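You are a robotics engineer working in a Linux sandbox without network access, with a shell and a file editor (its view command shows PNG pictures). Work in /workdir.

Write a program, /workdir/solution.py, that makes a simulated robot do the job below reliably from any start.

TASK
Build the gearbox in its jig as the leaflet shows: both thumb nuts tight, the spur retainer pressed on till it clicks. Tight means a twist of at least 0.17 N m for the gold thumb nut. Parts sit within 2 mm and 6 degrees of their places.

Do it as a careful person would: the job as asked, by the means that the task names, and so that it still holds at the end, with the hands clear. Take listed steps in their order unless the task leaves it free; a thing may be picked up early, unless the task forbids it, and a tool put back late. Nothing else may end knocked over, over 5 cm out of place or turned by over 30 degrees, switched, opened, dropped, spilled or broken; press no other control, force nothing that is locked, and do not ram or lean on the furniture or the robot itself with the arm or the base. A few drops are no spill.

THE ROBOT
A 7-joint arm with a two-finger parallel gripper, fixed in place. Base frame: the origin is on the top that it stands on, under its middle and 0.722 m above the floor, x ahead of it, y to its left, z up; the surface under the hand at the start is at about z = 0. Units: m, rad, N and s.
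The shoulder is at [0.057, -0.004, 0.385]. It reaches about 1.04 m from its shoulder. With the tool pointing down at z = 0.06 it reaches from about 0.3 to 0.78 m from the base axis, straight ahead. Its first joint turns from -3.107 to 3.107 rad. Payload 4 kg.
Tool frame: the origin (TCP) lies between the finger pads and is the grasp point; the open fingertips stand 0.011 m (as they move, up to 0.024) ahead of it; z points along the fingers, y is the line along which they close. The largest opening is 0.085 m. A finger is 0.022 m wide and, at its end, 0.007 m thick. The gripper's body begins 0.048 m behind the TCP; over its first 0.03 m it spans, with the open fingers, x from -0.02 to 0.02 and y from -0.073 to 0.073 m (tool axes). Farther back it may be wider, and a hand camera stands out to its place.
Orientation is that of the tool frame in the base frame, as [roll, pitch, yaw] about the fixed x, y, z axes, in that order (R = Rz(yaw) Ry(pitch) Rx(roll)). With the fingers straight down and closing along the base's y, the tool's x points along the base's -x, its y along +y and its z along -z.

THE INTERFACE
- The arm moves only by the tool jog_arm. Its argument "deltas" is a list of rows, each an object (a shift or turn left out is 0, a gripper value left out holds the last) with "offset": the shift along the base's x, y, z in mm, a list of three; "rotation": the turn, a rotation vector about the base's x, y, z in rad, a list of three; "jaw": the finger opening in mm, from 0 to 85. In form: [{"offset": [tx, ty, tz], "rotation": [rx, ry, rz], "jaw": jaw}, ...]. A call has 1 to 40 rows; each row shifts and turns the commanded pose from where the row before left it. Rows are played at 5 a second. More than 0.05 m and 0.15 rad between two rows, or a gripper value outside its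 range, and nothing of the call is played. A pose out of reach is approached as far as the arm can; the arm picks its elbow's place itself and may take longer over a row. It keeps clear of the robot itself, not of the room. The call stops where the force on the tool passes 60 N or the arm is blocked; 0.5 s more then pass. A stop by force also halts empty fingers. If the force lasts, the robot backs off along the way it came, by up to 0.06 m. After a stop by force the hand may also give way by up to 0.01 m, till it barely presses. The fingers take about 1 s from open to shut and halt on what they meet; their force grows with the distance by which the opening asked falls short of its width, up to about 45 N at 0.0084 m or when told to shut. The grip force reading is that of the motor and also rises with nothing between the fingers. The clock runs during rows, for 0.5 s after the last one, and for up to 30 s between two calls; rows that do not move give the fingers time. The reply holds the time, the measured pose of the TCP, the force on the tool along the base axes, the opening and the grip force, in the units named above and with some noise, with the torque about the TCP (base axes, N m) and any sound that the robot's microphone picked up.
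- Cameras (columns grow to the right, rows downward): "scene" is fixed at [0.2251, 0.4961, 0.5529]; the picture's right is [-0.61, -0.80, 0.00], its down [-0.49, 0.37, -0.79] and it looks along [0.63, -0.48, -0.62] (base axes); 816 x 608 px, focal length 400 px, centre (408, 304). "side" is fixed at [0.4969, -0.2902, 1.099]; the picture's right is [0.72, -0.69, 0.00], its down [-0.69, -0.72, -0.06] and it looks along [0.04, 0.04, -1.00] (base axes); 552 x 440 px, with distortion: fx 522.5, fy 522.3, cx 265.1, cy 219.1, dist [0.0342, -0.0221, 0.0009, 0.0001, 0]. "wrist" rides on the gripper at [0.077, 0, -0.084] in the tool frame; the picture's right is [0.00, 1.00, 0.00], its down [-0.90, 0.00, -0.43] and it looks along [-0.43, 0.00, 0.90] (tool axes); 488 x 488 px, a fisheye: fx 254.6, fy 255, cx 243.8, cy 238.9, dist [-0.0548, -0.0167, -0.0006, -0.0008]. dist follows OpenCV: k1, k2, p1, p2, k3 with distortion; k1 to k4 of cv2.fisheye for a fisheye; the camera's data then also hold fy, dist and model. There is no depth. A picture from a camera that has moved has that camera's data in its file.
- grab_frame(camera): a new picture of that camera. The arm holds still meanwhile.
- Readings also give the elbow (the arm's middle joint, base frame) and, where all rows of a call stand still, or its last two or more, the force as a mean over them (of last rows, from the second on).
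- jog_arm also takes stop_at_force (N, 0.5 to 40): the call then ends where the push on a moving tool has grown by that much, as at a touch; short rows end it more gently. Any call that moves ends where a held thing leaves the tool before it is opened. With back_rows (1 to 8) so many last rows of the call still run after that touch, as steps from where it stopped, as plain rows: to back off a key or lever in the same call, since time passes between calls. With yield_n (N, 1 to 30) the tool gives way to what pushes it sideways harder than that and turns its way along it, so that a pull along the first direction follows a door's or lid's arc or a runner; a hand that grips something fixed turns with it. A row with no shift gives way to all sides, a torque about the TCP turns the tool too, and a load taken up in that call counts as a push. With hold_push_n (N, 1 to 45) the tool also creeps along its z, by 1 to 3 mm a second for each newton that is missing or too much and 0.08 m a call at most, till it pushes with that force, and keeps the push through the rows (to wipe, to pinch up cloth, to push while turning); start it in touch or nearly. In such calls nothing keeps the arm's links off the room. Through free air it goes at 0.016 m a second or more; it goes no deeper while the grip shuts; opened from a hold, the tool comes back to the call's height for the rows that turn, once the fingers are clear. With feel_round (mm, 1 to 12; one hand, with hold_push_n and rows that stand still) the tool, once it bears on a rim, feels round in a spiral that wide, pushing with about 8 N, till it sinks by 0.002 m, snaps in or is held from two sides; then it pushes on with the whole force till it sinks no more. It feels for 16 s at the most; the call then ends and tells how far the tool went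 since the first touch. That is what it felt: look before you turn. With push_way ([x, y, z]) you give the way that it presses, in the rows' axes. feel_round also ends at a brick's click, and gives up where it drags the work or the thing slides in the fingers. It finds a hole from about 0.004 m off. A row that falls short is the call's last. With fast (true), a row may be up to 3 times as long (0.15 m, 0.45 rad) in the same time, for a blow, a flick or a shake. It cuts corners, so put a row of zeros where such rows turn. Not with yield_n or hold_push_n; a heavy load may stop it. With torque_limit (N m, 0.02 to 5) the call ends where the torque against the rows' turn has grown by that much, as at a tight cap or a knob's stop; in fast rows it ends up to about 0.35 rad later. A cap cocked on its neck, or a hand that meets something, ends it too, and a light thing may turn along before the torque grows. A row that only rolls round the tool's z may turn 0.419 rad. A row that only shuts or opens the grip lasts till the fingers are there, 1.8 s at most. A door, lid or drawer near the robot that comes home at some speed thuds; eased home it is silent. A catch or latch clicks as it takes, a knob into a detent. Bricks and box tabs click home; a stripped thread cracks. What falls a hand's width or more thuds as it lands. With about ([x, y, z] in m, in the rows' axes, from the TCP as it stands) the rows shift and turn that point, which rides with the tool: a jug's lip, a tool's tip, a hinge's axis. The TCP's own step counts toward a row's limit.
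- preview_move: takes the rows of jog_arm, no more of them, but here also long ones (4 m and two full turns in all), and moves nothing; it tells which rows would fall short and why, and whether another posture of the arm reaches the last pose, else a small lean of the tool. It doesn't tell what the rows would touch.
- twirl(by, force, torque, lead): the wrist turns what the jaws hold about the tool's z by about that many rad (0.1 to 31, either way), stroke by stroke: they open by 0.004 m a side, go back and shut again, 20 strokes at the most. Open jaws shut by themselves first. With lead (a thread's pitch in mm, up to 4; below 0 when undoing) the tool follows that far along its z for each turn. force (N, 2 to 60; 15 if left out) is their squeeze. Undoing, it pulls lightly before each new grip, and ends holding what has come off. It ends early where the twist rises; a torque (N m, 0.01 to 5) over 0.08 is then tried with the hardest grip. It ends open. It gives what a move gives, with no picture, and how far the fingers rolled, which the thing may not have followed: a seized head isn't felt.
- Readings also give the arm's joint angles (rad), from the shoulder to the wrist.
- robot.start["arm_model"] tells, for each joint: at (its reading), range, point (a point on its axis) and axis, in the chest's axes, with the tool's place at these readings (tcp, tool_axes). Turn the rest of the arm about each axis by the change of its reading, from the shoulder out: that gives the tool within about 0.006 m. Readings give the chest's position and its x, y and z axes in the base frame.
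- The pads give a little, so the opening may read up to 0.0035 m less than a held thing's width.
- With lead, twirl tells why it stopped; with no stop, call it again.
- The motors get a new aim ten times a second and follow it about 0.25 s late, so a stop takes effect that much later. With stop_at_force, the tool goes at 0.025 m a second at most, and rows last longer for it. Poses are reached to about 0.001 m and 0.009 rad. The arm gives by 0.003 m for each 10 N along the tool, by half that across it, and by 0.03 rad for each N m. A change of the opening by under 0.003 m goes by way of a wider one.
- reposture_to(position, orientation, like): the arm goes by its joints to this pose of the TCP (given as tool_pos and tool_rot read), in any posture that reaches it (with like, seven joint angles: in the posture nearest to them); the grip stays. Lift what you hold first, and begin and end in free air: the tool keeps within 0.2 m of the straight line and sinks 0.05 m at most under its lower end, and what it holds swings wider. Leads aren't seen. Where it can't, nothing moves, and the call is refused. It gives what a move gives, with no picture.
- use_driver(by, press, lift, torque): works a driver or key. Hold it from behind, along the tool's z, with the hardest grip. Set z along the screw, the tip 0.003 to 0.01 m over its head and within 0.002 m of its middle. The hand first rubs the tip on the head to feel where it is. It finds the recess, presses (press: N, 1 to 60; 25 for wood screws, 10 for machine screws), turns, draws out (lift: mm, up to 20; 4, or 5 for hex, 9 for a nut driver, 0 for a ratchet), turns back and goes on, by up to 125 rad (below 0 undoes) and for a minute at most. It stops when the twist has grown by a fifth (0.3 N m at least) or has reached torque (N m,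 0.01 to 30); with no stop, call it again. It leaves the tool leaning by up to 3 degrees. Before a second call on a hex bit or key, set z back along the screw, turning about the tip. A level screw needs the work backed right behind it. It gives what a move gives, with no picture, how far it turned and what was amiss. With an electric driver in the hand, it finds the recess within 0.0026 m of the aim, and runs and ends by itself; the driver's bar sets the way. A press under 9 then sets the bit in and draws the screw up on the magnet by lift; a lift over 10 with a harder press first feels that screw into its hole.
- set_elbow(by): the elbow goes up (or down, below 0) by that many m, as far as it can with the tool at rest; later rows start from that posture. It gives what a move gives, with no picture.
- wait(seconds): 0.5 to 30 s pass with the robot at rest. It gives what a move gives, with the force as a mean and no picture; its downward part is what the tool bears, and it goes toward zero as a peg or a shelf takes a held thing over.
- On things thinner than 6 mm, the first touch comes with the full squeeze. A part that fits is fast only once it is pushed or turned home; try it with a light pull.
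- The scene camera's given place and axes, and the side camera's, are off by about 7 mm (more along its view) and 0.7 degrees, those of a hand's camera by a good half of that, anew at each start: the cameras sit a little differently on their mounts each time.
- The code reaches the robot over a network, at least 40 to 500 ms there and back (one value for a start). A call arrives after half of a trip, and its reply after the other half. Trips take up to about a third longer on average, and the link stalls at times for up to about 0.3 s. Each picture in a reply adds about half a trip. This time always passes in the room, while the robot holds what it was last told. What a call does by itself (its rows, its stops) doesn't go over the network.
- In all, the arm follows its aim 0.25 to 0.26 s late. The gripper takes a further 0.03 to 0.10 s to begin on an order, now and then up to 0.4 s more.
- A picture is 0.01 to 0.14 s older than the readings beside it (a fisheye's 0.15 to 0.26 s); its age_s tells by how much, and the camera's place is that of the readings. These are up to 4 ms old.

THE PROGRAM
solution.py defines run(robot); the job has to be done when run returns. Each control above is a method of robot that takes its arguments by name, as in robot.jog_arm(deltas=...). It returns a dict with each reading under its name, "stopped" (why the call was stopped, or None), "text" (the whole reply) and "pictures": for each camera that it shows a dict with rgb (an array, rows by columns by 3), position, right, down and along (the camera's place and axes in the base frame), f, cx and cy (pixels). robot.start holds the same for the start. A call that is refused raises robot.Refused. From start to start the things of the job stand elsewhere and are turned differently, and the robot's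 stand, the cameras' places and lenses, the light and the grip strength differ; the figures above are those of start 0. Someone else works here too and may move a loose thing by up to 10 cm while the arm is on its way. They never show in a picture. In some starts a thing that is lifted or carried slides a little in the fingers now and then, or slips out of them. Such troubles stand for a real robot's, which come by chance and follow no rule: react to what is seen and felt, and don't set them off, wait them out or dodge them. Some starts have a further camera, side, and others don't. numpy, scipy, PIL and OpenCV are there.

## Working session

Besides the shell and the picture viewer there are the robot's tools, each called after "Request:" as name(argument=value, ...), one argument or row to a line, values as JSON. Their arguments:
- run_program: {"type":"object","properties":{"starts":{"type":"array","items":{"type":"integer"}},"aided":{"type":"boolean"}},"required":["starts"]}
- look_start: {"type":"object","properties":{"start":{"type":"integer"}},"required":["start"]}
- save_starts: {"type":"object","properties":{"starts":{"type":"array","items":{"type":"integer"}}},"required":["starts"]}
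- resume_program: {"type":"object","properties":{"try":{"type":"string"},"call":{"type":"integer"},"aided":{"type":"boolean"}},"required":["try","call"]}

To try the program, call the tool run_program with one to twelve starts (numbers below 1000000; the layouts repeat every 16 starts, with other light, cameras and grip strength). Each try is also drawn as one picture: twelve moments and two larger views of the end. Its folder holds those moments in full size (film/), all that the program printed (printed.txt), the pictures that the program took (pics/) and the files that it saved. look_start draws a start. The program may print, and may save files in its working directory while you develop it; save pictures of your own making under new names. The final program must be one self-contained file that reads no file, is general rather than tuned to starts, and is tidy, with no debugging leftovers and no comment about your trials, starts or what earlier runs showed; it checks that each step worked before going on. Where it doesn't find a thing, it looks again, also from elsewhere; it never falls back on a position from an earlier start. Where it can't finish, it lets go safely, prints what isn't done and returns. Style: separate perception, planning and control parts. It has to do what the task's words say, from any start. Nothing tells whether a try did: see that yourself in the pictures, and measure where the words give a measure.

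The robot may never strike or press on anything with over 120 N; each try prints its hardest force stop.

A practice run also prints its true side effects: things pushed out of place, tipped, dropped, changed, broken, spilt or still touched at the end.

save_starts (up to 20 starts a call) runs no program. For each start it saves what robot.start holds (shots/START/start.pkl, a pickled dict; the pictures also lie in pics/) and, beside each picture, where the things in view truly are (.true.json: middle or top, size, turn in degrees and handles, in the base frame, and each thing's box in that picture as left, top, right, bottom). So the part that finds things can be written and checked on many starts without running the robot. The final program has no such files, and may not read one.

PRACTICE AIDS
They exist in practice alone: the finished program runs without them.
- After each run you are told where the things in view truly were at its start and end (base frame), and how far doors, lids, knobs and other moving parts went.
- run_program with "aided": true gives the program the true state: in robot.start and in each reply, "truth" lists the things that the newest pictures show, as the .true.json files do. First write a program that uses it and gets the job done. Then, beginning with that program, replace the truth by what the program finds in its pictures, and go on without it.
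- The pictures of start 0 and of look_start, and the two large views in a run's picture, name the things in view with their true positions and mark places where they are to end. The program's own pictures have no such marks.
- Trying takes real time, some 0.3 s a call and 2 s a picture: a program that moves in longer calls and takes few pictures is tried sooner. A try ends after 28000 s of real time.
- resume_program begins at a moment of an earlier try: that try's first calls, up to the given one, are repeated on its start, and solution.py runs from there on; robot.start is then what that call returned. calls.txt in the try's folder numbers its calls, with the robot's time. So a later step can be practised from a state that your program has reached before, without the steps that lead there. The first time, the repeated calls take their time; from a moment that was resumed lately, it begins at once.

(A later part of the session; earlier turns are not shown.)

```bash
cd /workdir; cat src/g_survey.py src/m_plan.py
```

```text
# ======================================================================================
# Perception: finding things on the table
# ======================================================================================

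FAINT, LIKELY, PLAIN, CERTAIN = 0.18, 0.27, 0.33, 0.4      # scores of a fit


def stereo_points(first, second):
    """Points of the room that can be matched between two pictures a small sideways step apart."""
    strength = abs(np.gradient(blur(first.shade, 1.0), axis=1)) * cv2.erode(first.clear, np.ones((15, 15)))
    row, column = np.nonzero((strength == ndimage.maximum_filter(strength, 5)) & (strength > 0.025))
    pixels = np.c_[column, row][::len(row) // 1500 + 1]
    rays, nearness = first.camera.rays(pixels) @ first.pose.R.T, np.linspace(1 / 3000, 1 / 90, 140)
    window = np.stack(np.meshgrid(np.arange(-6, 7, 1.5), np.arange(-4, 5, 2)), -1).reshape(-1, 2)
    shades = {view: blur(view.shade, 0.6) for view in (first, second)}

    def patches(view, centres):
        values = sample(shades[view], centres[:, None] + window)
        return unit(values - values.mean(1, keepdims=True))

    wanted = patches(first, pixels)
    likes = np.stack([(wanted * patches(second, second.project(first.pose.p + rays / near))).sum(1)
                      for near in nearness], 1)
    best = np.clip(likes.argmax(1), 1, len(nearness) - 2)
    before, peak, after = (likes[np.arange(len(best)), best + step] for step in (-1, 0, 1))
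    rival = np.where(abs(np.arange(len(nearness)) - best[:, None]) > 4, likes, -1).max(1)
    exact = best + 0.5 * (after - before) / (2 * peak - before - after + 1e-9)
    points = first.pose.p + rays / np.interp(exact, np.arange(len(nearness)), nearness)[:, None]
    return points[(peak > 0.88) & (1 - rival > 2.5 * (1 - peak) + 0.02) & second.sees(points)]


def find_sheet(points):
    """The largest steep flat sheet among points, as a cloud from the table up, or None."""
    if len(points) < 30:
        return None
    a, b, c = points[np.random.default_rng(0).integers(len(points), size=(3, 1500))]
    normals = unit(np.cross(b - a, c - a))
    votes = (abs(points @ normals.T - (a * normals).sum(1)) < 6) & (abs(abs(normals[:, 2]) - 0.45) < 0.3)
    best = votes.sum(0).argmax()
    members, across = points[votes[:, best]], unit(np.cross(UP, normals[best]))
    members = members[np.argsort(members @ across)]
    members = max(np.split(members, np.flatnonzero(np.diff(members @ across) > 70) + 1), key=len)
    if len(members) < 30 or np.ptp(members[:, 2]) < 70:
        return None
    normal = np.linalg.svd(members - members.mean(0), full_matrices=False)[2][-1]
    across = unit(np.cross(UP, normal))
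    sheet = Pose(members.mean(0) + 5 * UP, np.c_[across, np.cross(normal, across), normal])
    ends = np.sort(sheet.local(members)[:, 0])[[1, -2]]
    ends += np.clip(LEAFLET_WIDTH - np.ptp(ends), 3, 30) * np.array([-1, 1])
    slope = (np.array([0, CEILING]) - sheet.p[2]) / sheet.R[2, 1]
    grid = np.stack(np.meshgrid(np.linspace(*ends, 40), np.linspace(*slope, 36)), -1).reshape(-1, 2)
    return sheet(at_height(grid, 0))


def find_obstacles(pairs):
    """A cloud on the leaflets and on whatever else stands taller than the parts."""
    def tall(points):
        return points[(points[:, 2] > 72) & (points[:, 2] < CEILING) & (norm(points - SHOULDER) < 1250)
                      & (distances(points, ROBOT_STAND) > 50)]

    groups, clouds = [tall(stereo_points(*pair)) for pair in pairs], []
    while (sheet := find_sheet(joined(groups))) is not None:
        clouds.append(sheet)
        groups = [points[distances(points, sheet) > 50] for points in groups]
    seen_twice = joined(a[distances(a, b) < 20] for a, b in itertools.permutations(groups, 2))
    for top in np.unique(np.round(seen_twice / 12) * 12, axis=0):
        clouds.append(cylinder_points(12, 0, top[2] + 18, 12) + at_height(top, 0))
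    return joined(clouds)


def table_pixels(view, obstacles):
    """1 where a view shows neither the hand nor an obstacle, fading toward them."""
    mask = np.uint8(view.clear)
    for pixel, distance in zip(view.project(obstacles).astype(int).tolist(), norm(obstacles - view.pose.p)):
        cv2.circle(mask, pixel, int(8 * view.camera.focal[0] / distance) + 1, 0, -1)
    return ramp(cv2.distanceTransform(mask, cv2.DIST_L2, 3), 1, 25)


class Mosaic(Chart):
    """The table from above, blended from several views."""

    LEVEL = 10.0

    def __init__(self, views, obstacles, centre, half):
        super().__init__(centre, half, 2.0)
        total, weights = 0.0, 1e-9
        for view in views:
            pixels = self.pixels(view, self.LEVEL)
            weight = sample(table_pixels(view, joined([obstacles, ROBOT_STAND])), pixels)
            weight *= (300 / norm(at_height(self.xy, 0) - view.pose.p)) ** 3
            shade = sample(view.shade, pixels)
            layers = np.dstack([sample(view.balanced, pixels) - 1, self.slopes(view, self.LEVEL),
                                shade - blur(shade, 12 / self.cell)])
            total, weights = total + np.float32(layers * weight[..., None]), weights + np.float32(weight)
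        tint, self.edges, self.detail = np.split(total / weights[..., None], [3, 5], -1)
        self.image, self.seen = tint + 1, weights > 0.02

    def blobs(self, colour, radius):
        """For each cell, how much it is the middle of a patch of that colour and size."""
        layer = likeness(self.image, colour)
        return blur(layer, 0.7 * radius / self.cell) - 1.6 * blur(layer, 1.6 * radius / self.cell) - 0.005

    @cached_property
    def specks(self):
        """For each cell, how much it is the middle of a small dark spot."""
        (yy, xy), (_, xx) = map(np.gradient, np.gradient(blur(self.detail, 3.5 / self.cell)))
        return ((xx + yy) / 2 - 0.7 * np.hypot((xx - yy) / 2, xy)) / self.cell ** 2 - 0.0004

    def vacancy(self, cloud):
        """True on the cells that a cloud leaves free."""
        return cv2.morphologyEx(self.marks(cloud), cv2.MORPH_CLOSE, np.ones((5, 5))) == 0

    def lone_specks(self, vacant):
        """Like specks, but faint on the rims of what is known."""
        return self.specks * vacant * (0.3 + ramp(blur(np.float32(vacant & self.seen), 8 / self.cell), 0.7, 1))

    def strays(self, vacant):
        """Poses at the plainest spots on the open table, whatever their colour."""
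        light = ramp(blur(self.image.min(-1), 25 / self.cell), 0.65, 0.9)
        return self.peaks(self.lone_specks(vacant) * light, count=8, apart=12)

    def candidates(self, kind, vacant):
        """Rough poses where a part of this kind might be, the likeliest first."""
        if kind.is_round and kind.colour:
            return self.peaks(self.blobs(kind.colour, kind.radius) * vacant, count=8, apart=max(kind.radius, 10))
        if kind.is_round:
            return self.peaks(self.lone_specks(vacant), count=80, apart=9)
        edges = self.edges
        if kind.colour:
            edges = -np.stack(np.gradient(blur(likeness(self.image, kind.colour), 3 / self.cell))[::-1], -1)
        score, yaws = self.match(edges * ndimage.minimum_filter(vacant, 5)[..., None], OUTLINE,
                                 np.radians(np.arange(0, 360, 5)))
        return self.peaks(score * vacant, yaws, count=4, apart=40)


def find_rack(mosaic, views, jig):
    """A cloud for the low plate with three bosses that stands near the jig, if there is one."""
    score, yaws = mosaic.match(mosaic.edges, RACK_PLATE, np.radians(np.arange(0, 180, 3)))
    score *= polygon_distance(jig.local(at_height(mosaic.xy, 0)), JIG_PLATE) > 20
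    racks = [(FAINT, joined([]))]
    for plate in mosaic.peaks(score, yaws, count=4, apart=50):
        if witnesses := nearest_views(views, plate.p, 3):
            bosses = [fit_level(Part(RACK_BOSS, plate @ Pose(x * X)), witnesses, 10) for x in RACK_BOSSES]
            racks.append((np.mean([prominence(boss, witnesses) for boss in bosses]), joined(
                [plate(prism_points(RACK_PLATE, 0, RACK_HEIGHT, 4.5)), *(boss.cloud for boss in bosses)])))
    return max(racks, key=lambda rack: rack[0])[1]


def find_bare_table(mosaic, things):
    """Points of plain table within the ring of the things that stand on it."""
    plain = mosaic.seen & (abs(mosaic.image - 1) < 0.35).all(-1) & (abs(mosaic.detail[..., 0]) < 0.15)
    points = mosaic.xy[::6, ::6][ndimage.minimum_filter(plain, 25)[::6, ::6]]
    return at_height(points[polygon_distance(points, things[ConvexHull(things[:, :2]).vertices, :2]) < -25], 0)


class Bench:
    """All that is known about the table."""

    def __init__(self, kinds):
        self.jig = self.gearbox = None
        self.fixtures = self.obstacles = self.bare_table = joined([])
        self.parts = [Part(kind) for kind in kinds]
        self.built = []

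    def others(self, part=None):
        return [other for other in self.parts if other is not part and other.pose is not None]

    def neighbours(self, part, place):
        return [other for other in self.others(part) if norm(other.middle - place) < other.kind.radius + 70]

    def cloud(self, without=None):
        return joined([self.fixtures, self.obstacles, *(other.cloud for other in self.others(without))])

    def place_of(self, step):
        return self.gearbox @ level_pose(step.x, 0, step.z)

    def fit_gearbox(self, count, views):
        """Measures the gearbox, with so many parts in it, within its play in the jig; False if it isn't there."""
        fit = fit_level(Part(assembly(count), self.jig), views, 3)
        if fit.score > LIKELY:
            self.gearbox = fit.pose
            for part, step in zip(self.built, STEPS):
                part.pose = self.place_of(step)
        return fit.score > LIKELY

    def fit_place(self, step, views):
        """A step's place, centred on the parts that are already on its station."""
        whole, stack = (Part(assembly(len(self.built), station), self.gearbox) for station in (None, step.x))
        if stack.kind.bodies:
            stack = refine(stack, views, 0.5 * freedoms_of([X, Y]), [whole])
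        return self.place_of(step).shifted(stack.pose.p - whole.pose.p)

    def levels_under(self, part, place):
        """Heights at which the part may have come to rest near a place."""
        cloud = self.cloud(part)
        gaps = norm((cloud - place)[:, :2])
        tops = [cloud[gaps < reach, 2].max(initial=0) for reach in (4, part.kind.radius)]
        return sorted({0, *np.round(tops), *[JIG_HEIGHT] * bool(max(tops) > JIG_HEIGHT)})

    def has_room_for(self, fit, part):
        """Whether a fit of the part keeps out of the other things and isn't merely their shadow."""
        core = fit.cloud + 0.25 * (fit.middle - fit.cloud)
        covers = [] if part.kind.colour in HUES else self.others(part)
        return (np.mean(distances(core, self.cloud(part)) < 3.5) < 0.3
                and all(np.mean(other.hides(core, fit.middle + 1000 * UP)) < 0.5 for other in covers))

    def best_fit(self, part, guess, views, reach):
        """The part's best pose near a guess, standing or not; a score of 0 where there is no room for it."""
        kind, place = part.kind, guess.middle
        blockers = self.neighbours(part, place)
        levels = self.levels_under(part, place) if part.disturbed else [0]
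        fits = [fit_level(Part(kind, level_pose(*place[:2], z, guess.pose.yaw)), views, reach, blockers)
                for z in levels]
        if guess.pose.tilt > 0.05:
            unchanged = fit_level(guess, views, reach, blockers)
            fits.append(Part(kind, unchanged.pose, unchanged.score * (1.12 if guess.pose.tilt > 1 else 0.96)))
        if not kind.is_round:
            fits.append(fit_askew(best_of(fits), views, blockers))
        elif len(fits) > 1 or part.disturbed or len(kind.rests) > 1 or prominence(fits[0], views) < PLAIN:
            fits += [fit_tipped(kind, at_height(place, z), views, reach + 4, blockers) for z in levels]
        fits = [Part(kind, fit.pose, fit.score * self.has_room_for(fit, part)) for fit in fits]
        return best_of(fits + self.fits_in_place(part, place, views))

    def fits_in_place(self, part, near, views):
        """Fits of the part on the station that is next to be filled, if that is near."""
        step = STEPS[len(self.built)]
        place = self.place_of(step)
        if part.kind is not step.kind or not part.disturbed or norm((place.p - near)[:2]) > 25:
            return []
        blockers = self.neighbours(part, place.p)
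        return [refine(Part(part.kind, place.shifted(rise * UP)), views, 0.5 * level_freedoms(part.kind), blockers)
                for rise in np.arange(0, step.entry + 1, 3)]

    def sightings(self, part, mosaic, views):
        """Fits of the part at the places of a mosaic that suggest it, the most convincing first."""
        kind = part.kind
        vacant = mosaic.vacancy(self.cloud(part))
        strays = mosaic.strays(vacant) if kind.is_round and (part.disturbed or not kind.colour) else []
        if part.disturbed:
            loose = [other.cloud for other in self.others(part) if other not in self.built]
            vacant = mosaic.vacancy(joined([self.obstacles, *loose]))
        company, found = joined([self.fixtures, *(other.cloud for other in self.others(part))]), []
        for rank, pose in enumerate(strays + mosaic.candidates(kind, vacant)):
            witnesses = nearest_views(views, pose.p, 3)
            if not witnesses:
                continue
            levels = self.levels_under(part, pose.p) if part.disturbed else [0]
            fit = best_of(fit_level(Part(kind, pose.shifted(z * UP)), witnesses, 11 + kind.radius / 10) for z in levels)
            may_lie = rank < len(strays) or rank < 40 and fit.score > 0.12 and (kind.colour or part.disturbed)
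            if may_lie and prominence(fit, witnesses) < PLAIN:
                level = JIG_HEIGHT * (polygon_distance(self.jig.local(pose.p), JIG_PLATE) < 0)
                fit = best_of([fit, fit_tipped(kind, at_height(pose.p, level), witnesses, 11) if kind.is_round
                               else fit_askew(fit, witnesses)])
            if self.has_room_for(fit, part):
                gap = norm(company - fit.middle).min()      # likenesses abound on known things and far from them
                trust = 1 if kind.colour in HUES else np.interp(gap, [6, 15, 90, 250], [0.75, 1, 1, 0.5])
                found.append(Part(kind, fit.pose, prominence(fit, witnesses) * trust))
        return sorted((fit for fit in found if fit.score > 0.08), key=lambda fit: -fit.score)


# ======================================================================================
# Planning: postures, clearances, routes and viewpoints
# ======================================================================================


def posture(tool):
    """Joint angles that reach a tool pose with the elbow straight up, or None."""
    wrist = tool.p - HAND * tool.axis - SHOULDER
    span = norm(wrist)
    bend = (span ** 2 - UPPER_ARM ** 2 - FOREARM ** 2) / (2 * UPPER_ARM * FOREARM)
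    if not np.cos(2.49) < bend < np.cos(0.14):
        return None
    base, elbow = bearing_of(wrist), np.arccos(bend)
    shoulder = np.arccos(wrist[2] / span) - np.arctan2(FOREARM * np.sin(elbow), UPPER_ARM + FOREARM * bend)
    rest = rot(-(shoulder + elbow) * Y) @ rot(-base * UP) @ tool.R
    swing = np.arctan(rest[1, 2] / (rest[0, 2] + 1e-12)) if abs(rest[1, 2]) > 0.02 else 0.0
    rest = rot(-swing * UP) @ rest
    pitch = np.arctan2(rest[0, 2], rest[2, 2])
    roll = wrap(np.pi - bearing_of((rot(-pitch * Y) @ rest)[:, 0]))
    joints = np.array([base, shoulder, 0, elbow, -swing, pitch, roll])
    return joints if abs(base) < 2.3 and abs(shoulder) < 2.1 and abs(pitch) < 1.9 and abs(roll) < 2.85 else None


def strain(joints):
    """How awkward a posture is: near a joint's end, stretched, or with the wrist swung sideways."""
    if abs(joints[4]) > 0.7 and joints[5] < -0.7:       # it would have to flip over to come upright
        return np.inf
    return (ramp(abs(joints[6]), 2.2, 2.85) + ramp(joints[3], 0.55, 0.1) + ramp(joints[3], 2.38, 2.5)
            + ramp(abs(joints[4]), 0.5, 1.3) * (1 + 2 * ramp(abs(joints[5]), 0.6, 0.2)))


class Linkage:
    """Forward kinematics from the robot's own arm model."""

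    def __init__(self, start):
        model, chest = start["arm_model"], np.array(start["chest position"])
        self.at, self.axes = np.array(model["at"]), np.array(model["axis"])
        self.points = (np.array(model["point"]) + chest) * 1000
        self.tool = Pose((np.array(model["tcp"]) + chest) * 1000, np.array(model["tool_axes"]).T)

    def place(self, joints):
        """The tool's pose and the elbow's position."""
        moved = Pose()
        for index, (turn, point) in enumerate(zip(rot(self.axes * (joints - self.at)[:, None]), self.points)):
            moved = moved @ Pose(point - turn @ point, turn)
            if index == 3:
                elbow = moved(point)
        return moved @ self.tool, elbow


def box_gaps(points, boxes):
    """For each box, the distance to the nearest of the points."""
    if not len(points):
        return np.full(len(boxes), np.inf)
    outside = np.maximum(boxes[:, :1] - points, points - boxes[:, 1:])
    return np.sqrt((np.maximum(outside, 0) ** 2).sum(-1).min(1))


def lowest(tool, boxes):
    """For each box, the height of its lowest corner."""
    return tool.p[2] + (boxes * tool.R[2]).min(1).sum(1)


def segment_gap(points, start, end):
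    """The distance from a line segment to the nearest of the points."""
    way = unit(end - start)
    along = np.clip((points - start) @ way, 0, norm(end - start))
    return norm(points - start - along[:, None] * way).min(initial=np.inf)


class Space:
    """What the hand must keep clear of: all below a floor, a cloud on the things, and poses that failed."""

    def __init__(self, cloud, floor=0.0, shunned=()):
        self.floor, self.shunned = floor, shunned
        self.points = joined([ROBOT_STAND, ROBOT_MARGIN, cloud]).astype(np.float32)
        self.tall = cloud[cloud[:, 2] > 80]

    def effort(self, tool):
        """The strain of reaching a pose; infinite where the arm can't or shouldn't."""
        joints = posture(tool)
        if joints is None or any(tool.is_near(other, 60, 0.25) for other in self.shunned):
            return np.inf
        elbow = SHOULDER + rot(joints[0] * UP) @ rot(joints[1] * Y) @ UP * UPPER_ARM
        return strain(joints) if self.forearm_room(tool, elbow) > 15 else np.inf

    def gaps(self, tool, boxes, within=30.0):
        """Each box's distance from the things, counted up to `within`."""
        points = tool.local(self.points)
        near = ((points > boxes.min((0, 1)) - within) & (points < boxes.max((0, 1)) + within)).all(1)
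        return np.minimum(box_gaps(points[near].astype(np.float32), boxes.astype(np.float32)), within)

    def room(self, tool, boxes):
        """The hand's distance from the things, or half that from the floor."""
        return min(self.gaps(tool, boxes).min(), (lowest(tool, boxes).min() - self.floor) / 2)

    def forearm_room(self, tool, elbow):
        return segment_gap(self.tall, tool.p - HAND * tool.axis, elbow) - 55


def stopovers(tool):
    """Poses higher up, more upright or nearer the robot by way of which a pose may be left or reached."""
    out, upright = at_height(tool.p - SHOULDER, 0), attitude(bearing_of(np.cross(UP, tool.R[:, 1])))
    righting = rotvec(upright @ tool.R.T)
    changes = [(rise, 0 * UP) for rise in (30, 70, 130, 220)] + [(100, -0.6 * UP), (100, 0.6 * UP)]
    if norm(righting) > 0.5:
        changes += [(rise, share * righting) for rise, share in ((60, 0.25), (150, 0.5), (240, 0.75))]
    return ([tool.shifted(-90 * tool.axis)] + [tool.turned(turn, tool.p).shifted(rise * UP) for rise, turn in changes]
            + [Pose(at_height(SHOULDER + unit(out) * reach, z), upright)
               for reach, z in ((np.clip(norm(out), 330, 600), 170), (400, 330))])


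def plan_route(linkage, space, joints, start, goal, boxes, margin=14.0):
    """The shortest chain of joint moves to the goal that keep clear and near their straight lines, or None."""
    margins = [min(margin, space.room(end, boxes) - 3) for end in (start, goal)]
    between = (joints[0] + posture(goal)[0]) / 2
    midway = Pose(at_height(SHOULDER + 400 * rot(between * UP) @ X, 330), attitude(between))
    poses = [start, goal] + [pose for pose in [*stopovers(start), midway, *stopovers(goal)[::-1]]
                             if space.effort(pose) < np.inf and space.room(pose, boxes) >= margin]
    angles = [joints] + [posture(pose) for pose in poses[1:]]

    @cache
    def is_clear(a, b):
        need = min([margins[end] for end in (a, b) if end < 2], default=margin)
        sweep, ends = abs(angles[b] - angles[a]) @ [800, 600, 300, 500, 200, 300, 100], (poses[a].p, poses[b].p)
        places = map(linkage.place, np.linspace(angles[a], angles[b], int(sweep / 30) + 3)[1:-1])
        return all(tool.p[2] > np.minimum(*ends)[2] - 35 and segment_gap(tool.p[None], *ends) < 180
                   and space.room(tool, boxes) >= max(need, 1.0) and space.forearm_room(tool, elbow) > 10
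                   for tool, elbow in places)

    @cache
    def length(a, b):
        return norm(poses[a].p - poses[b].p) + 60 * abs(angles[a] - angles[b]).max() + 40

    chains = [list(zip((0, *via), (*via, 1))) for count in range(4)
              for via in itertools.combinations(range(2, len(poses)), count)]
    for moves in sorted(chains, key=lambda moves: sum(length(*move) for move in moves)):
        if all(is_clear(*move) for move in moves):
            return [poses[end] for _, end in moves]
    return None


def cheapest(options, penalty):
    """The least of (cost, option) once `penalty(option)` is added to each cost."""
    least, best = np.inf, None
    for cost, option in sorted(options, key=lambda entry: entry[0]):
        if cost >= least:
            break
        cost += penalty(option)
        if cost < least:
            least, best = cost, option
    return least, best


def view_penalty(space, tool, target):
    effort = space.effort(tool)
    if effort == np.inf or space.room(tool, hand_boxes(OPEN, 20)) < 12:
        return np.inf
    return effort + 3 * (segment_gap(joined([space.tall, ROBOT_STAND]), tool(NOMINAL_MOUNT.p), target) < 15)


def plan_view(space, target, distance, roll, side, slant, taken):
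    """A clear tool pose whose camera sees the target slanting from a side, and not as the views `taken` do."""
    known = [unit(target - view.pose.p) for view in taken]
    wish = np.cos(slant) * UP + np.sin(slant) * rot(side * UP) @ X
    outward = bearing_of(target - SHOULDER)
    options = []
    for turn, lean in itertools.product(np.radians(np.arange(-150, 151, 30)), np.radians(np.arange(-45, 76, 15))):
        axes = attitude(outward + turn, lean)
        for off, stretch in itertools.product(np.radians([-30, -15, 0, 15]), (1.0, 1.25, 1.6)):
            ray = axes @ [np.sin(off), 0, np.cos(off)]
            cost = (4 * norm(ray + wish) + 0.7 * abs(lean) + abs(off + 0.26) + 3 * (stretch - 1)
                    + 0.25 * abs(turn - roll) + 10 * sum(max(0.45 - norm(ray - other), 0) for other in known))
            options.append((cost, Pose(target - ray * distance * stretch - axes @ NOMINAL_MOUNT.p, axes)))
    return cheapest(options, lambda tool: view_penalty(space, tool, target))[1]
```

```bash
cd /workdir; cat src/n_grasp.py src/p_arm.py
```

```text
# ======================================================================================
# Planning: grips and places
# ======================================================================================

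STANDOFF = 45.0                 # the straight last stretch to a grip
SEATED = 1.5                    # how far over its place a part may be felt to stop


@dataclass(frozen=True, eq=False)
class Grip:
    hold: Hold
    pose: Pose                  # of the tool in the part's frame

    @property
    def lean(self):
        return np.pi - self.pose.tilt

    @property
    def pinch(self):
        """The middle between the fingertips, in the tool frame."""
        return (tip_reach(self.hold.width) - 4) * UP


def closed_grip(hold, pose):
    """The grip once the pads, closing from a tool pose in the part's frame, have centred and squared the part."""
    if hold.loose:
        return Grip(hold, pose)
    pose = pose.turned(np.cross(pose.R[:, 1], unit(at_height(pose.R[:, 1], 0))), pose(Grip(hold, pose).pinch))
    return Grip(hold, pose.shifted(pose.local(hold.x * X)[1] * pose.R[:, 1]))


def contact_length(grip):
    """How much of the hold's line lies on a finger's pad."""
    hold = grip.hold
    x, _, z = grip.pose.local(np.arange(hold.low, hold.high, 0.25)[:, None] * UP + hold.x * X).T
    return 0.25 * np.sum((abs(x) < PAD_HALF_WIDTH) & (abs(z - tip_reach(hold.width) + 18) < 18))


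@lru_cache
def grips(kind):
    """All ways to take hold of a kind of part, as (cost, grip)."""
    found = []
    leans = np.radians(np.r_[-140:141:10, 45, 55, 65] if kind.is_round else np.r_[-60:61:10, 45, 55, 65])
    for hold_rank, hold in enumerate(kind.holds):
        boxes = hand_boxes(hold.opening, hold.width + 4)
        for (rank, tip), lean, offset, side in itertools.product(enumerate(hold.tips), leans, (0, -5, 5, -9, 9),
                                                                 spokes(hold.sides)):
            height = tip + PAD_HALF_WIDTH * abs(np.sin(lean)) + offset * np.sin(lean) + 2 * np.cos(lean)
            anchor = np.array([hold.x, 0, height if abs(lean) < 1.3 else (hold.low + hold.high) / 2])
            axes = attitude(bearing_of(side), lean)
            grip = Grip(hold, Pose(anchor - axes @ [offset, 0, tip_reach(hold.width) - 2], axes))
            contact = contact_length(grip)
            if contact >= 3.5 and box_gaps(grip.pose.local(kind.cloud), boxes).min() > 0.3:
                found.append((1.5 * hold_rank + 0.6 * rank + 2.5 * abs(lean) + 0.08 * abs(offset)
                              + 0.4 * max(hold.firm - contact, 0) + abs(side[1]), grip))
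    return found


def pinches(part):
    """Ways to pinch a part just as it lies, only to get it out of a tight spot, as (cost, grip)."""
    found, cloud = [], part.cloud
    tips = sorted({cloud[:, 2].min() + 1.5, max(part.middle[2] - 4, cloud[:, 2].min() + 1.5)})
    for way, lean, offset, tip in itertools.product(spokes(24), (0, -0.3, 0.3, -0.6, 0.6), (0, -7, 7), tips):
        tool = Pose(part.middle, attitude(bearing_of(part.pose.axis) + bearing_of(way), lean))
        tool = tool.shifted(offset * tool.R[:, 0])
        depth = (tool.p[2] - PAD_HALF_WIDTH * abs(np.sin(lean)) - tip) / np.cos(lean)
        x, y, z = tool.local(cloud).T
        if depth > 1.5 and (between := y[(abs(x) < PAD_HALF_WIDTH) & (z < depth)]).size:
            hold = Hold(np.ptp(between).round(), loose=True)
            tool = Pose(tool([0, between.min() + hold.width / 2, depth - tip_reach(hold.width)]), tool.R)
            if hold.opening < 75 and box_gaps(tool.local(cloud), hand_boxes(hold.opening)).min() > 1.5:
                found.append((hold.width / 10 + 2.5 * abs(lean) + 0.08 * abs(offset),
                              Grip(hold, part.pose.inverse() @ tool)))
    return found


def spins(pose, count=36):
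    """A pose turned about its own axis, beginning in the plane of its tilt or, if level, of the arm."""
    sideways = unit(np.cross(UP, pose.axis if 0.05 < pose.tilt < 3.09 else pose.p - SHOULDER))
    ahead = unit(np.cross(sideways, pose.axis))
    axes = np.c_[ahead, np.cross(pose.axis, ahead), pose.axis]
    return [Pose(pose.p, axes @ rot(bearing_of(way) * UP)) for way in spokes(count)]


def overturned(kind):
    return Pose(kind.height * UP, rot(np.pi * X))


def equals(kind, pose):
    """The poses in which a part takes up the same room."""
    return spins(pose) if kind.is_round else [pose]


def grip_penalty(space, tool, hold, way_out):
    """How tight it is for the hand to grip or let go at a pose, and to come and go along `way_out`."""
    boxes = hand_boxes(hold.opening, hold.width)
    if (lowest(tool, boxes) < HAND_CLEARANCES - 0.8).any():
        return np.inf
    penalty = max(space.effort(tool), space.effort(tool.shifted(STANDOFF * way_out))) + 8 * ramp(tool.tilt, 2.15, 1.6)
    for out in (0, 0.4 * STANDOFF, STANDOFF):
        if penalty < np.inf:
            spare = space.gaps(tool.shifted(out * way_out), boxes, 20.0) - HAND_CLEARANCES
            penalty += ramp(spare.min(), 12, 0) ** 2 if spare.min() >= 0 else np.inf
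    return penalty


def plan_handhold(space, poses, grip, tool, taking):
    """Of a part's possible poses, the easiest for taking or leaving it with a grip, as (cost, pose)."""
    def penalty(pose):
        hand = pose @ grip.pose
        return grip_penalty(space, hand if taking else hand.shifted(2.5 * UP), grip.hold, -hand.axis if taking else UP)

    return cheapest([(0.25 * tool.angle_to(pose @ grip.pose), pose) for pose in poses], penalty)


@dataclass(frozen=True)
class Transfer:
    part: Part
    grip: Grip
    source: Pose                # of the part
    goal: Pose
    building: bool = False      # the goal is in the gearbox


def plan_transfer(space, part, options, goals, tool):
    """The best way to take a part with one of the grips so that it can be left in one of the goal poses, or None."""
    sources, transfers = equals(part.kind, part.pose), {}
    if part.kind.reversible and part.pose.tilt > 1:
        sources += spins(part.pose @ overturned(part.kind))

    def penalty(grip):
        taking, source = plan_handhold(space, [part.pose] if grip.hold.loose else sources, grip, tool, True)
        if source is None:
            return np.inf
        leaving, goal = plan_handhold(space, goals, grip, source @ grip.pose, False)
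        transfers[grip] = Transfer(part, grip, source, goal)
        return 0.4 * (taking + leaving)

    return transfers.get(cheapest(options, penalty)[1]) if goals else None


def free_spots(bench, part, yaw=0.0, count=2):
    """Places on the bare table, within easy reach, where a part can be set down at a yaw."""
    spots, rim = bench.bare_table, Pose(R=rot(yaw * UP))(part.kind.widest.rim[0][::3])
    things = at_height(joined([bench.cloud(part), ROBOT_STAND]), 0)
    room = distances(spots[:, None] + np.r_[rim, rim / 3], np.unique(things.round(), axis=0)).min(1, initial=np.inf)
    cost = (4 * ramp(room, 70, 10) + 3 * ramp(abs(norm(spots - at_height(SHOULDER, 0)) - 450), 80, 200)
            + norm(spots - part.middle) / 500 + np.where(room > 8, 0, np.inf))
    found = []
    while len(found) < count and cost.min(initial=np.inf) < np.inf:
        found.append(spots[cost.argmin()])
        cost[norm(spots - found[-1]) < 80] = np.inf
    return found


def resting_places(bench, space, part):
    """Sets of poses for setting a part down: upright, then ever more tipped but so that it can be righted."""
    kind = part.kind
    if not kind.is_round:
        yield [level_pose(*spot, yaw) for yaw in map(bearing_of, spokes(12)) for spot in free_spots(bench, part, yaw)]
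        return
    spots = free_spots(bench, part, count=5 if part.pose.tilt > 1 else 2)
    handy = [pose for spot in spots for pose in spins(Pose(spot), 12)]
    yield handy
    for tilt in sorted(tilt for tilt in kind.rests if tilt < part.pose.tilt + 0.3 and part.pose.tilt > 1):
        lying = [resting(kind, spot, bearing_of(spot - SHOULDER) + bearing_of(way), tilt)
                 for spot in spots for way in spokes(4)]
        rightable = (other.pose for other in lying if plan_transfer(space, other, grips(kind), handy, other.pose))
        poses = [pose for found in itertools.islice(rightable, 8) for pose in spins(found, 12)]
        yield poses
        handy = handy + poses


def plan_move(bench, space_without, part, place, tool):
    """The next transfer for a part: into its place, else to where it is handier, else of a neighbour in its way."""
    if part.pose.tilt < 0.05:
        firm = [option for option in grips(part.kind) if suits_building(part.kind, option[1])]
        if transfer := plan_transfer(space_without(part), part, firm, equals(part.kind, place), tool):
            return replace(transfer, building=True)
    neighbours = [other for other in bench.neighbours(part, part.middle) if other not in bench.built]
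    for thing in [part] + sorted(neighbours, key=lambda other: distances(part.middle, other.cloud)):
        space = space_without(thing)
        for goals in resting_places(bench, space, thing):
            if transfer := plan_transfer(space, thing, grips(thing.kind), goals, tool):
                return transfer
        if transfer := plan_transfer(space, thing, pinches(thing), goals, tool):
            return transfer
    return None


def load_boxes(kind, grip):
    """A held part as boxes in the tool frame."""
    points = grip.pose.local(kind.cloud)
    cells = np.floor(points[:, 0] / 30 + 0.5) * 100 + np.floor(points[:, 2] / 30 + 0.5)
    return [[points[cells == cell].min(0), points[cells == cell].max(0)] for cell in np.unique(cells)]


def suits_building(kind, grip):
    """Whether a grip is upright and firm enough to put the part into its place with it."""
    return grip.lean <= (0.01 if kind is NUT else 0.72) and contact_length(grip) > grip.hold.firm - 9


def pressing_grip(kind, home, cloud):
    """Where to press on a part that is home, and how, with the fingers astride whatever stands out of it."""
    middle = kind.holds[0].x * X
    top = Pose(home(at_height(middle, kind.cloud[norm((kind.cloud - middle)[:, :2]) < 16, 2].max())))
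    standing_out = norm((cloud[cloud[:, 2] > top.p[2] - 1.5] - top.p)[:, :2])
    opening = 2 * standing_out[standing_out < 7].max(initial=-2.5) + 5
    return top, Grip(Hold(opening), Pose(tip_reach(opening) * UP, attitude(0)))


def is_in_place(part, place, proud):
    """Whether a part stands on its station, no higher than it may before it is fastened."""
    *aside, over = part.pose.p - place.p
    skew = part.pose.tilt if part.kind.is_round else part.pose.angle_to(place)
    return skew < 0.1 and norm(aside) < 3 and -2 < over < proud + SEATED


# ======================================================================================
# Control: the arm
# ======================================================================================


class Trouble(Exception):
    """A step did not work out."""


class Unreachable(Trouble):
    """The arm can't get to a pose."""


class Dropped(Trouble):
    """The part is no longer between the fingers."""


class Arm:
    """Moves the robot and keeps its latest readings."""

    def __init__(self, robot):
        self.robot = robot
        self.linkage = Linkage(robot.start)
        self.camera = Camera(robot.start["pictures"]["wrist"])
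        self.read(robot.start)
        self.aim = self.came_from = self.tool
        self.held_width = 0.0
        self.heard_click = False
        self.shunned = []       # poses that did not work out

    def read(self, reply):
        self.reply = reply
        self.tool = Pose(np.array(reply["tool_pos"]) * 1000, Rotation.from_euler("xyz", reply["tool_rot"]).as_matrix())
        self.joints = np.array(reply["joint angles"])
        self.force = np.array(reply.get("mean force", reply["force"]))
        self.opening = reply["opening"] * 1000

    def call(self, control, aim=None, **arguments):
        """Runs a control of the robot that is meant to leave the commanded pose at `aim`."""
        self.came_from = self.tool
        try:
            self.read(getattr(self.robot, control)(**arguments))
        except self.robot.Refused as refusal:
            raise Unreachable(f"{control} was refused: {refusal}") from None
        self.heard_click |= any(sound in self.reply["text"] for sound in ("click", "snap"))
        cut_short = self.reply["stopped"] or "out of reach" in self.reply["text"]
        self.aim = self.tool if aim is None or cut_short else aim
        if self.held_width and ("left the tool" in self.reply["text"] or self.opening < self.held_width / 2):
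            self.held_width = 0.0
            raise Dropped("it slipped out of the fingers")

    def line(self, goal, step=20.0, rest=0, **options):
        """A straight move in rows of `step`, with `rest` still rows at its end."""
        shift, turn = goal.p - self.aim.p, rotvec(goal.R @ self.aim.R.T)
        count = int(np.clip(np.ceil(max(norm(shift) / step, norm(turn) / 0.1)), 1, 40 - rest))
        rows = [{"offset": (shift / count).tolist(), "rotation": (turn / count).tolist()}] * count
        self.call("jog_arm", goal, deltas=rows + [{}] * rest, **options)

    def shift(self, offset, **options):
        self.line(self.aim.shifted(offset), **options)

    def steer(self, goal, **options):
        """A straight move that makes up for the joints' present lag."""
        self.line(Pose(goal.p + self.aim.p - self.tool.p, goal.R @ self.tool.R.T @ self.aim.R), **options)

    def creep(self, goal, tolerance=0.45):
        """Closes in on a pose in shrinking steps; False if something is touched on the way."""
        start = self.tool.p - goal.p
        for gap in [gap for gap in (8, 3, 1) if gap < norm(start)] + [0] * 7:
            self.steer(goal.shifted(gap * unit(start)), step=5, rest=1, stop_at_force=6)
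            if self.reply["stopped"]:
                return False
            if self.tool.is_near(goal, tolerance, tolerance / 50):
                break
            tolerance += 0.12 * (gap == 0)      # the joints stick and slip, so a further step may do worse
        return True

    def touch(self, goal, force=3.0):
        """Goes slowly toward a pose until something is met."""
        self.steer(goal, step=1.2, stop_at_force=force)

    def press(self, force, seconds=2.0, **options):
        self.call("jog_arm", deltas=[{}] * round(5 * seconds), hold_push_n=force, push_way=[0, 0, -1], **options)

    def jaw(self, opening):
        self.held_width = 0.0
        if abs(opening - self.opening) > 1.5:
            self.call("jog_arm", self.aim, deltas=[{"jaw": float(np.clip(opening, 0, OPEN))}, {}])

    def grasp(self, hold):
        """Shuts the fingers; True if they meet something of the hold's width."""
        self.jaw(0)
        if (4 if hold.loose else hold.width - 4) < self.opening < hold.width + 2.5:
            self.held_width = min(self.opening, 8) if hold.loose else hold.width
        return bool(self.held_width)

    def swing(self, goal):
        """A move by the joints that ends with the elbow up."""
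        try:
            self.call("reposture_to", goal, position=(goal.p / 1000).tolist(), like=posture(goal).tolist(),
                      orientation=Rotation.from_matrix(goal.R).as_euler("xyz").tolist())
        except Unreachable:
            self.shunned.append(goal)
            raise
        if not self.tool.is_near(goal, 15, 0.1):
            self.shunned.append(goal)
            self.line(self.tool.shifted(40 * UP))
            raise Unreachable("the arm was held up on its way")

    def travel(self, goal, space, load=()):
        """Goes to a pose by a route that keeps the hand and its load clear."""
        boxes = np.array([*hand_boxes(self.opening), *load])
        route = posture(goal) is not None and plan_route(self.linkage, space, self.joints, self.tool, goal, boxes)
        if not route:
            self.shunned.append(goal)
            raise Unreachable("there is no clear way for the arm")
        for pose in route:
            self.swing(pose)

    def look(self):
        self.call("wait", self.aim, seconds=0.5)
        rgb = self.robot.grab_frame(camera="wrist")["pictures"]["wrist"]["rgb"]
        return View(self.camera, np.ascontiguousarray(rgb), self.tool, self.opening)
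```

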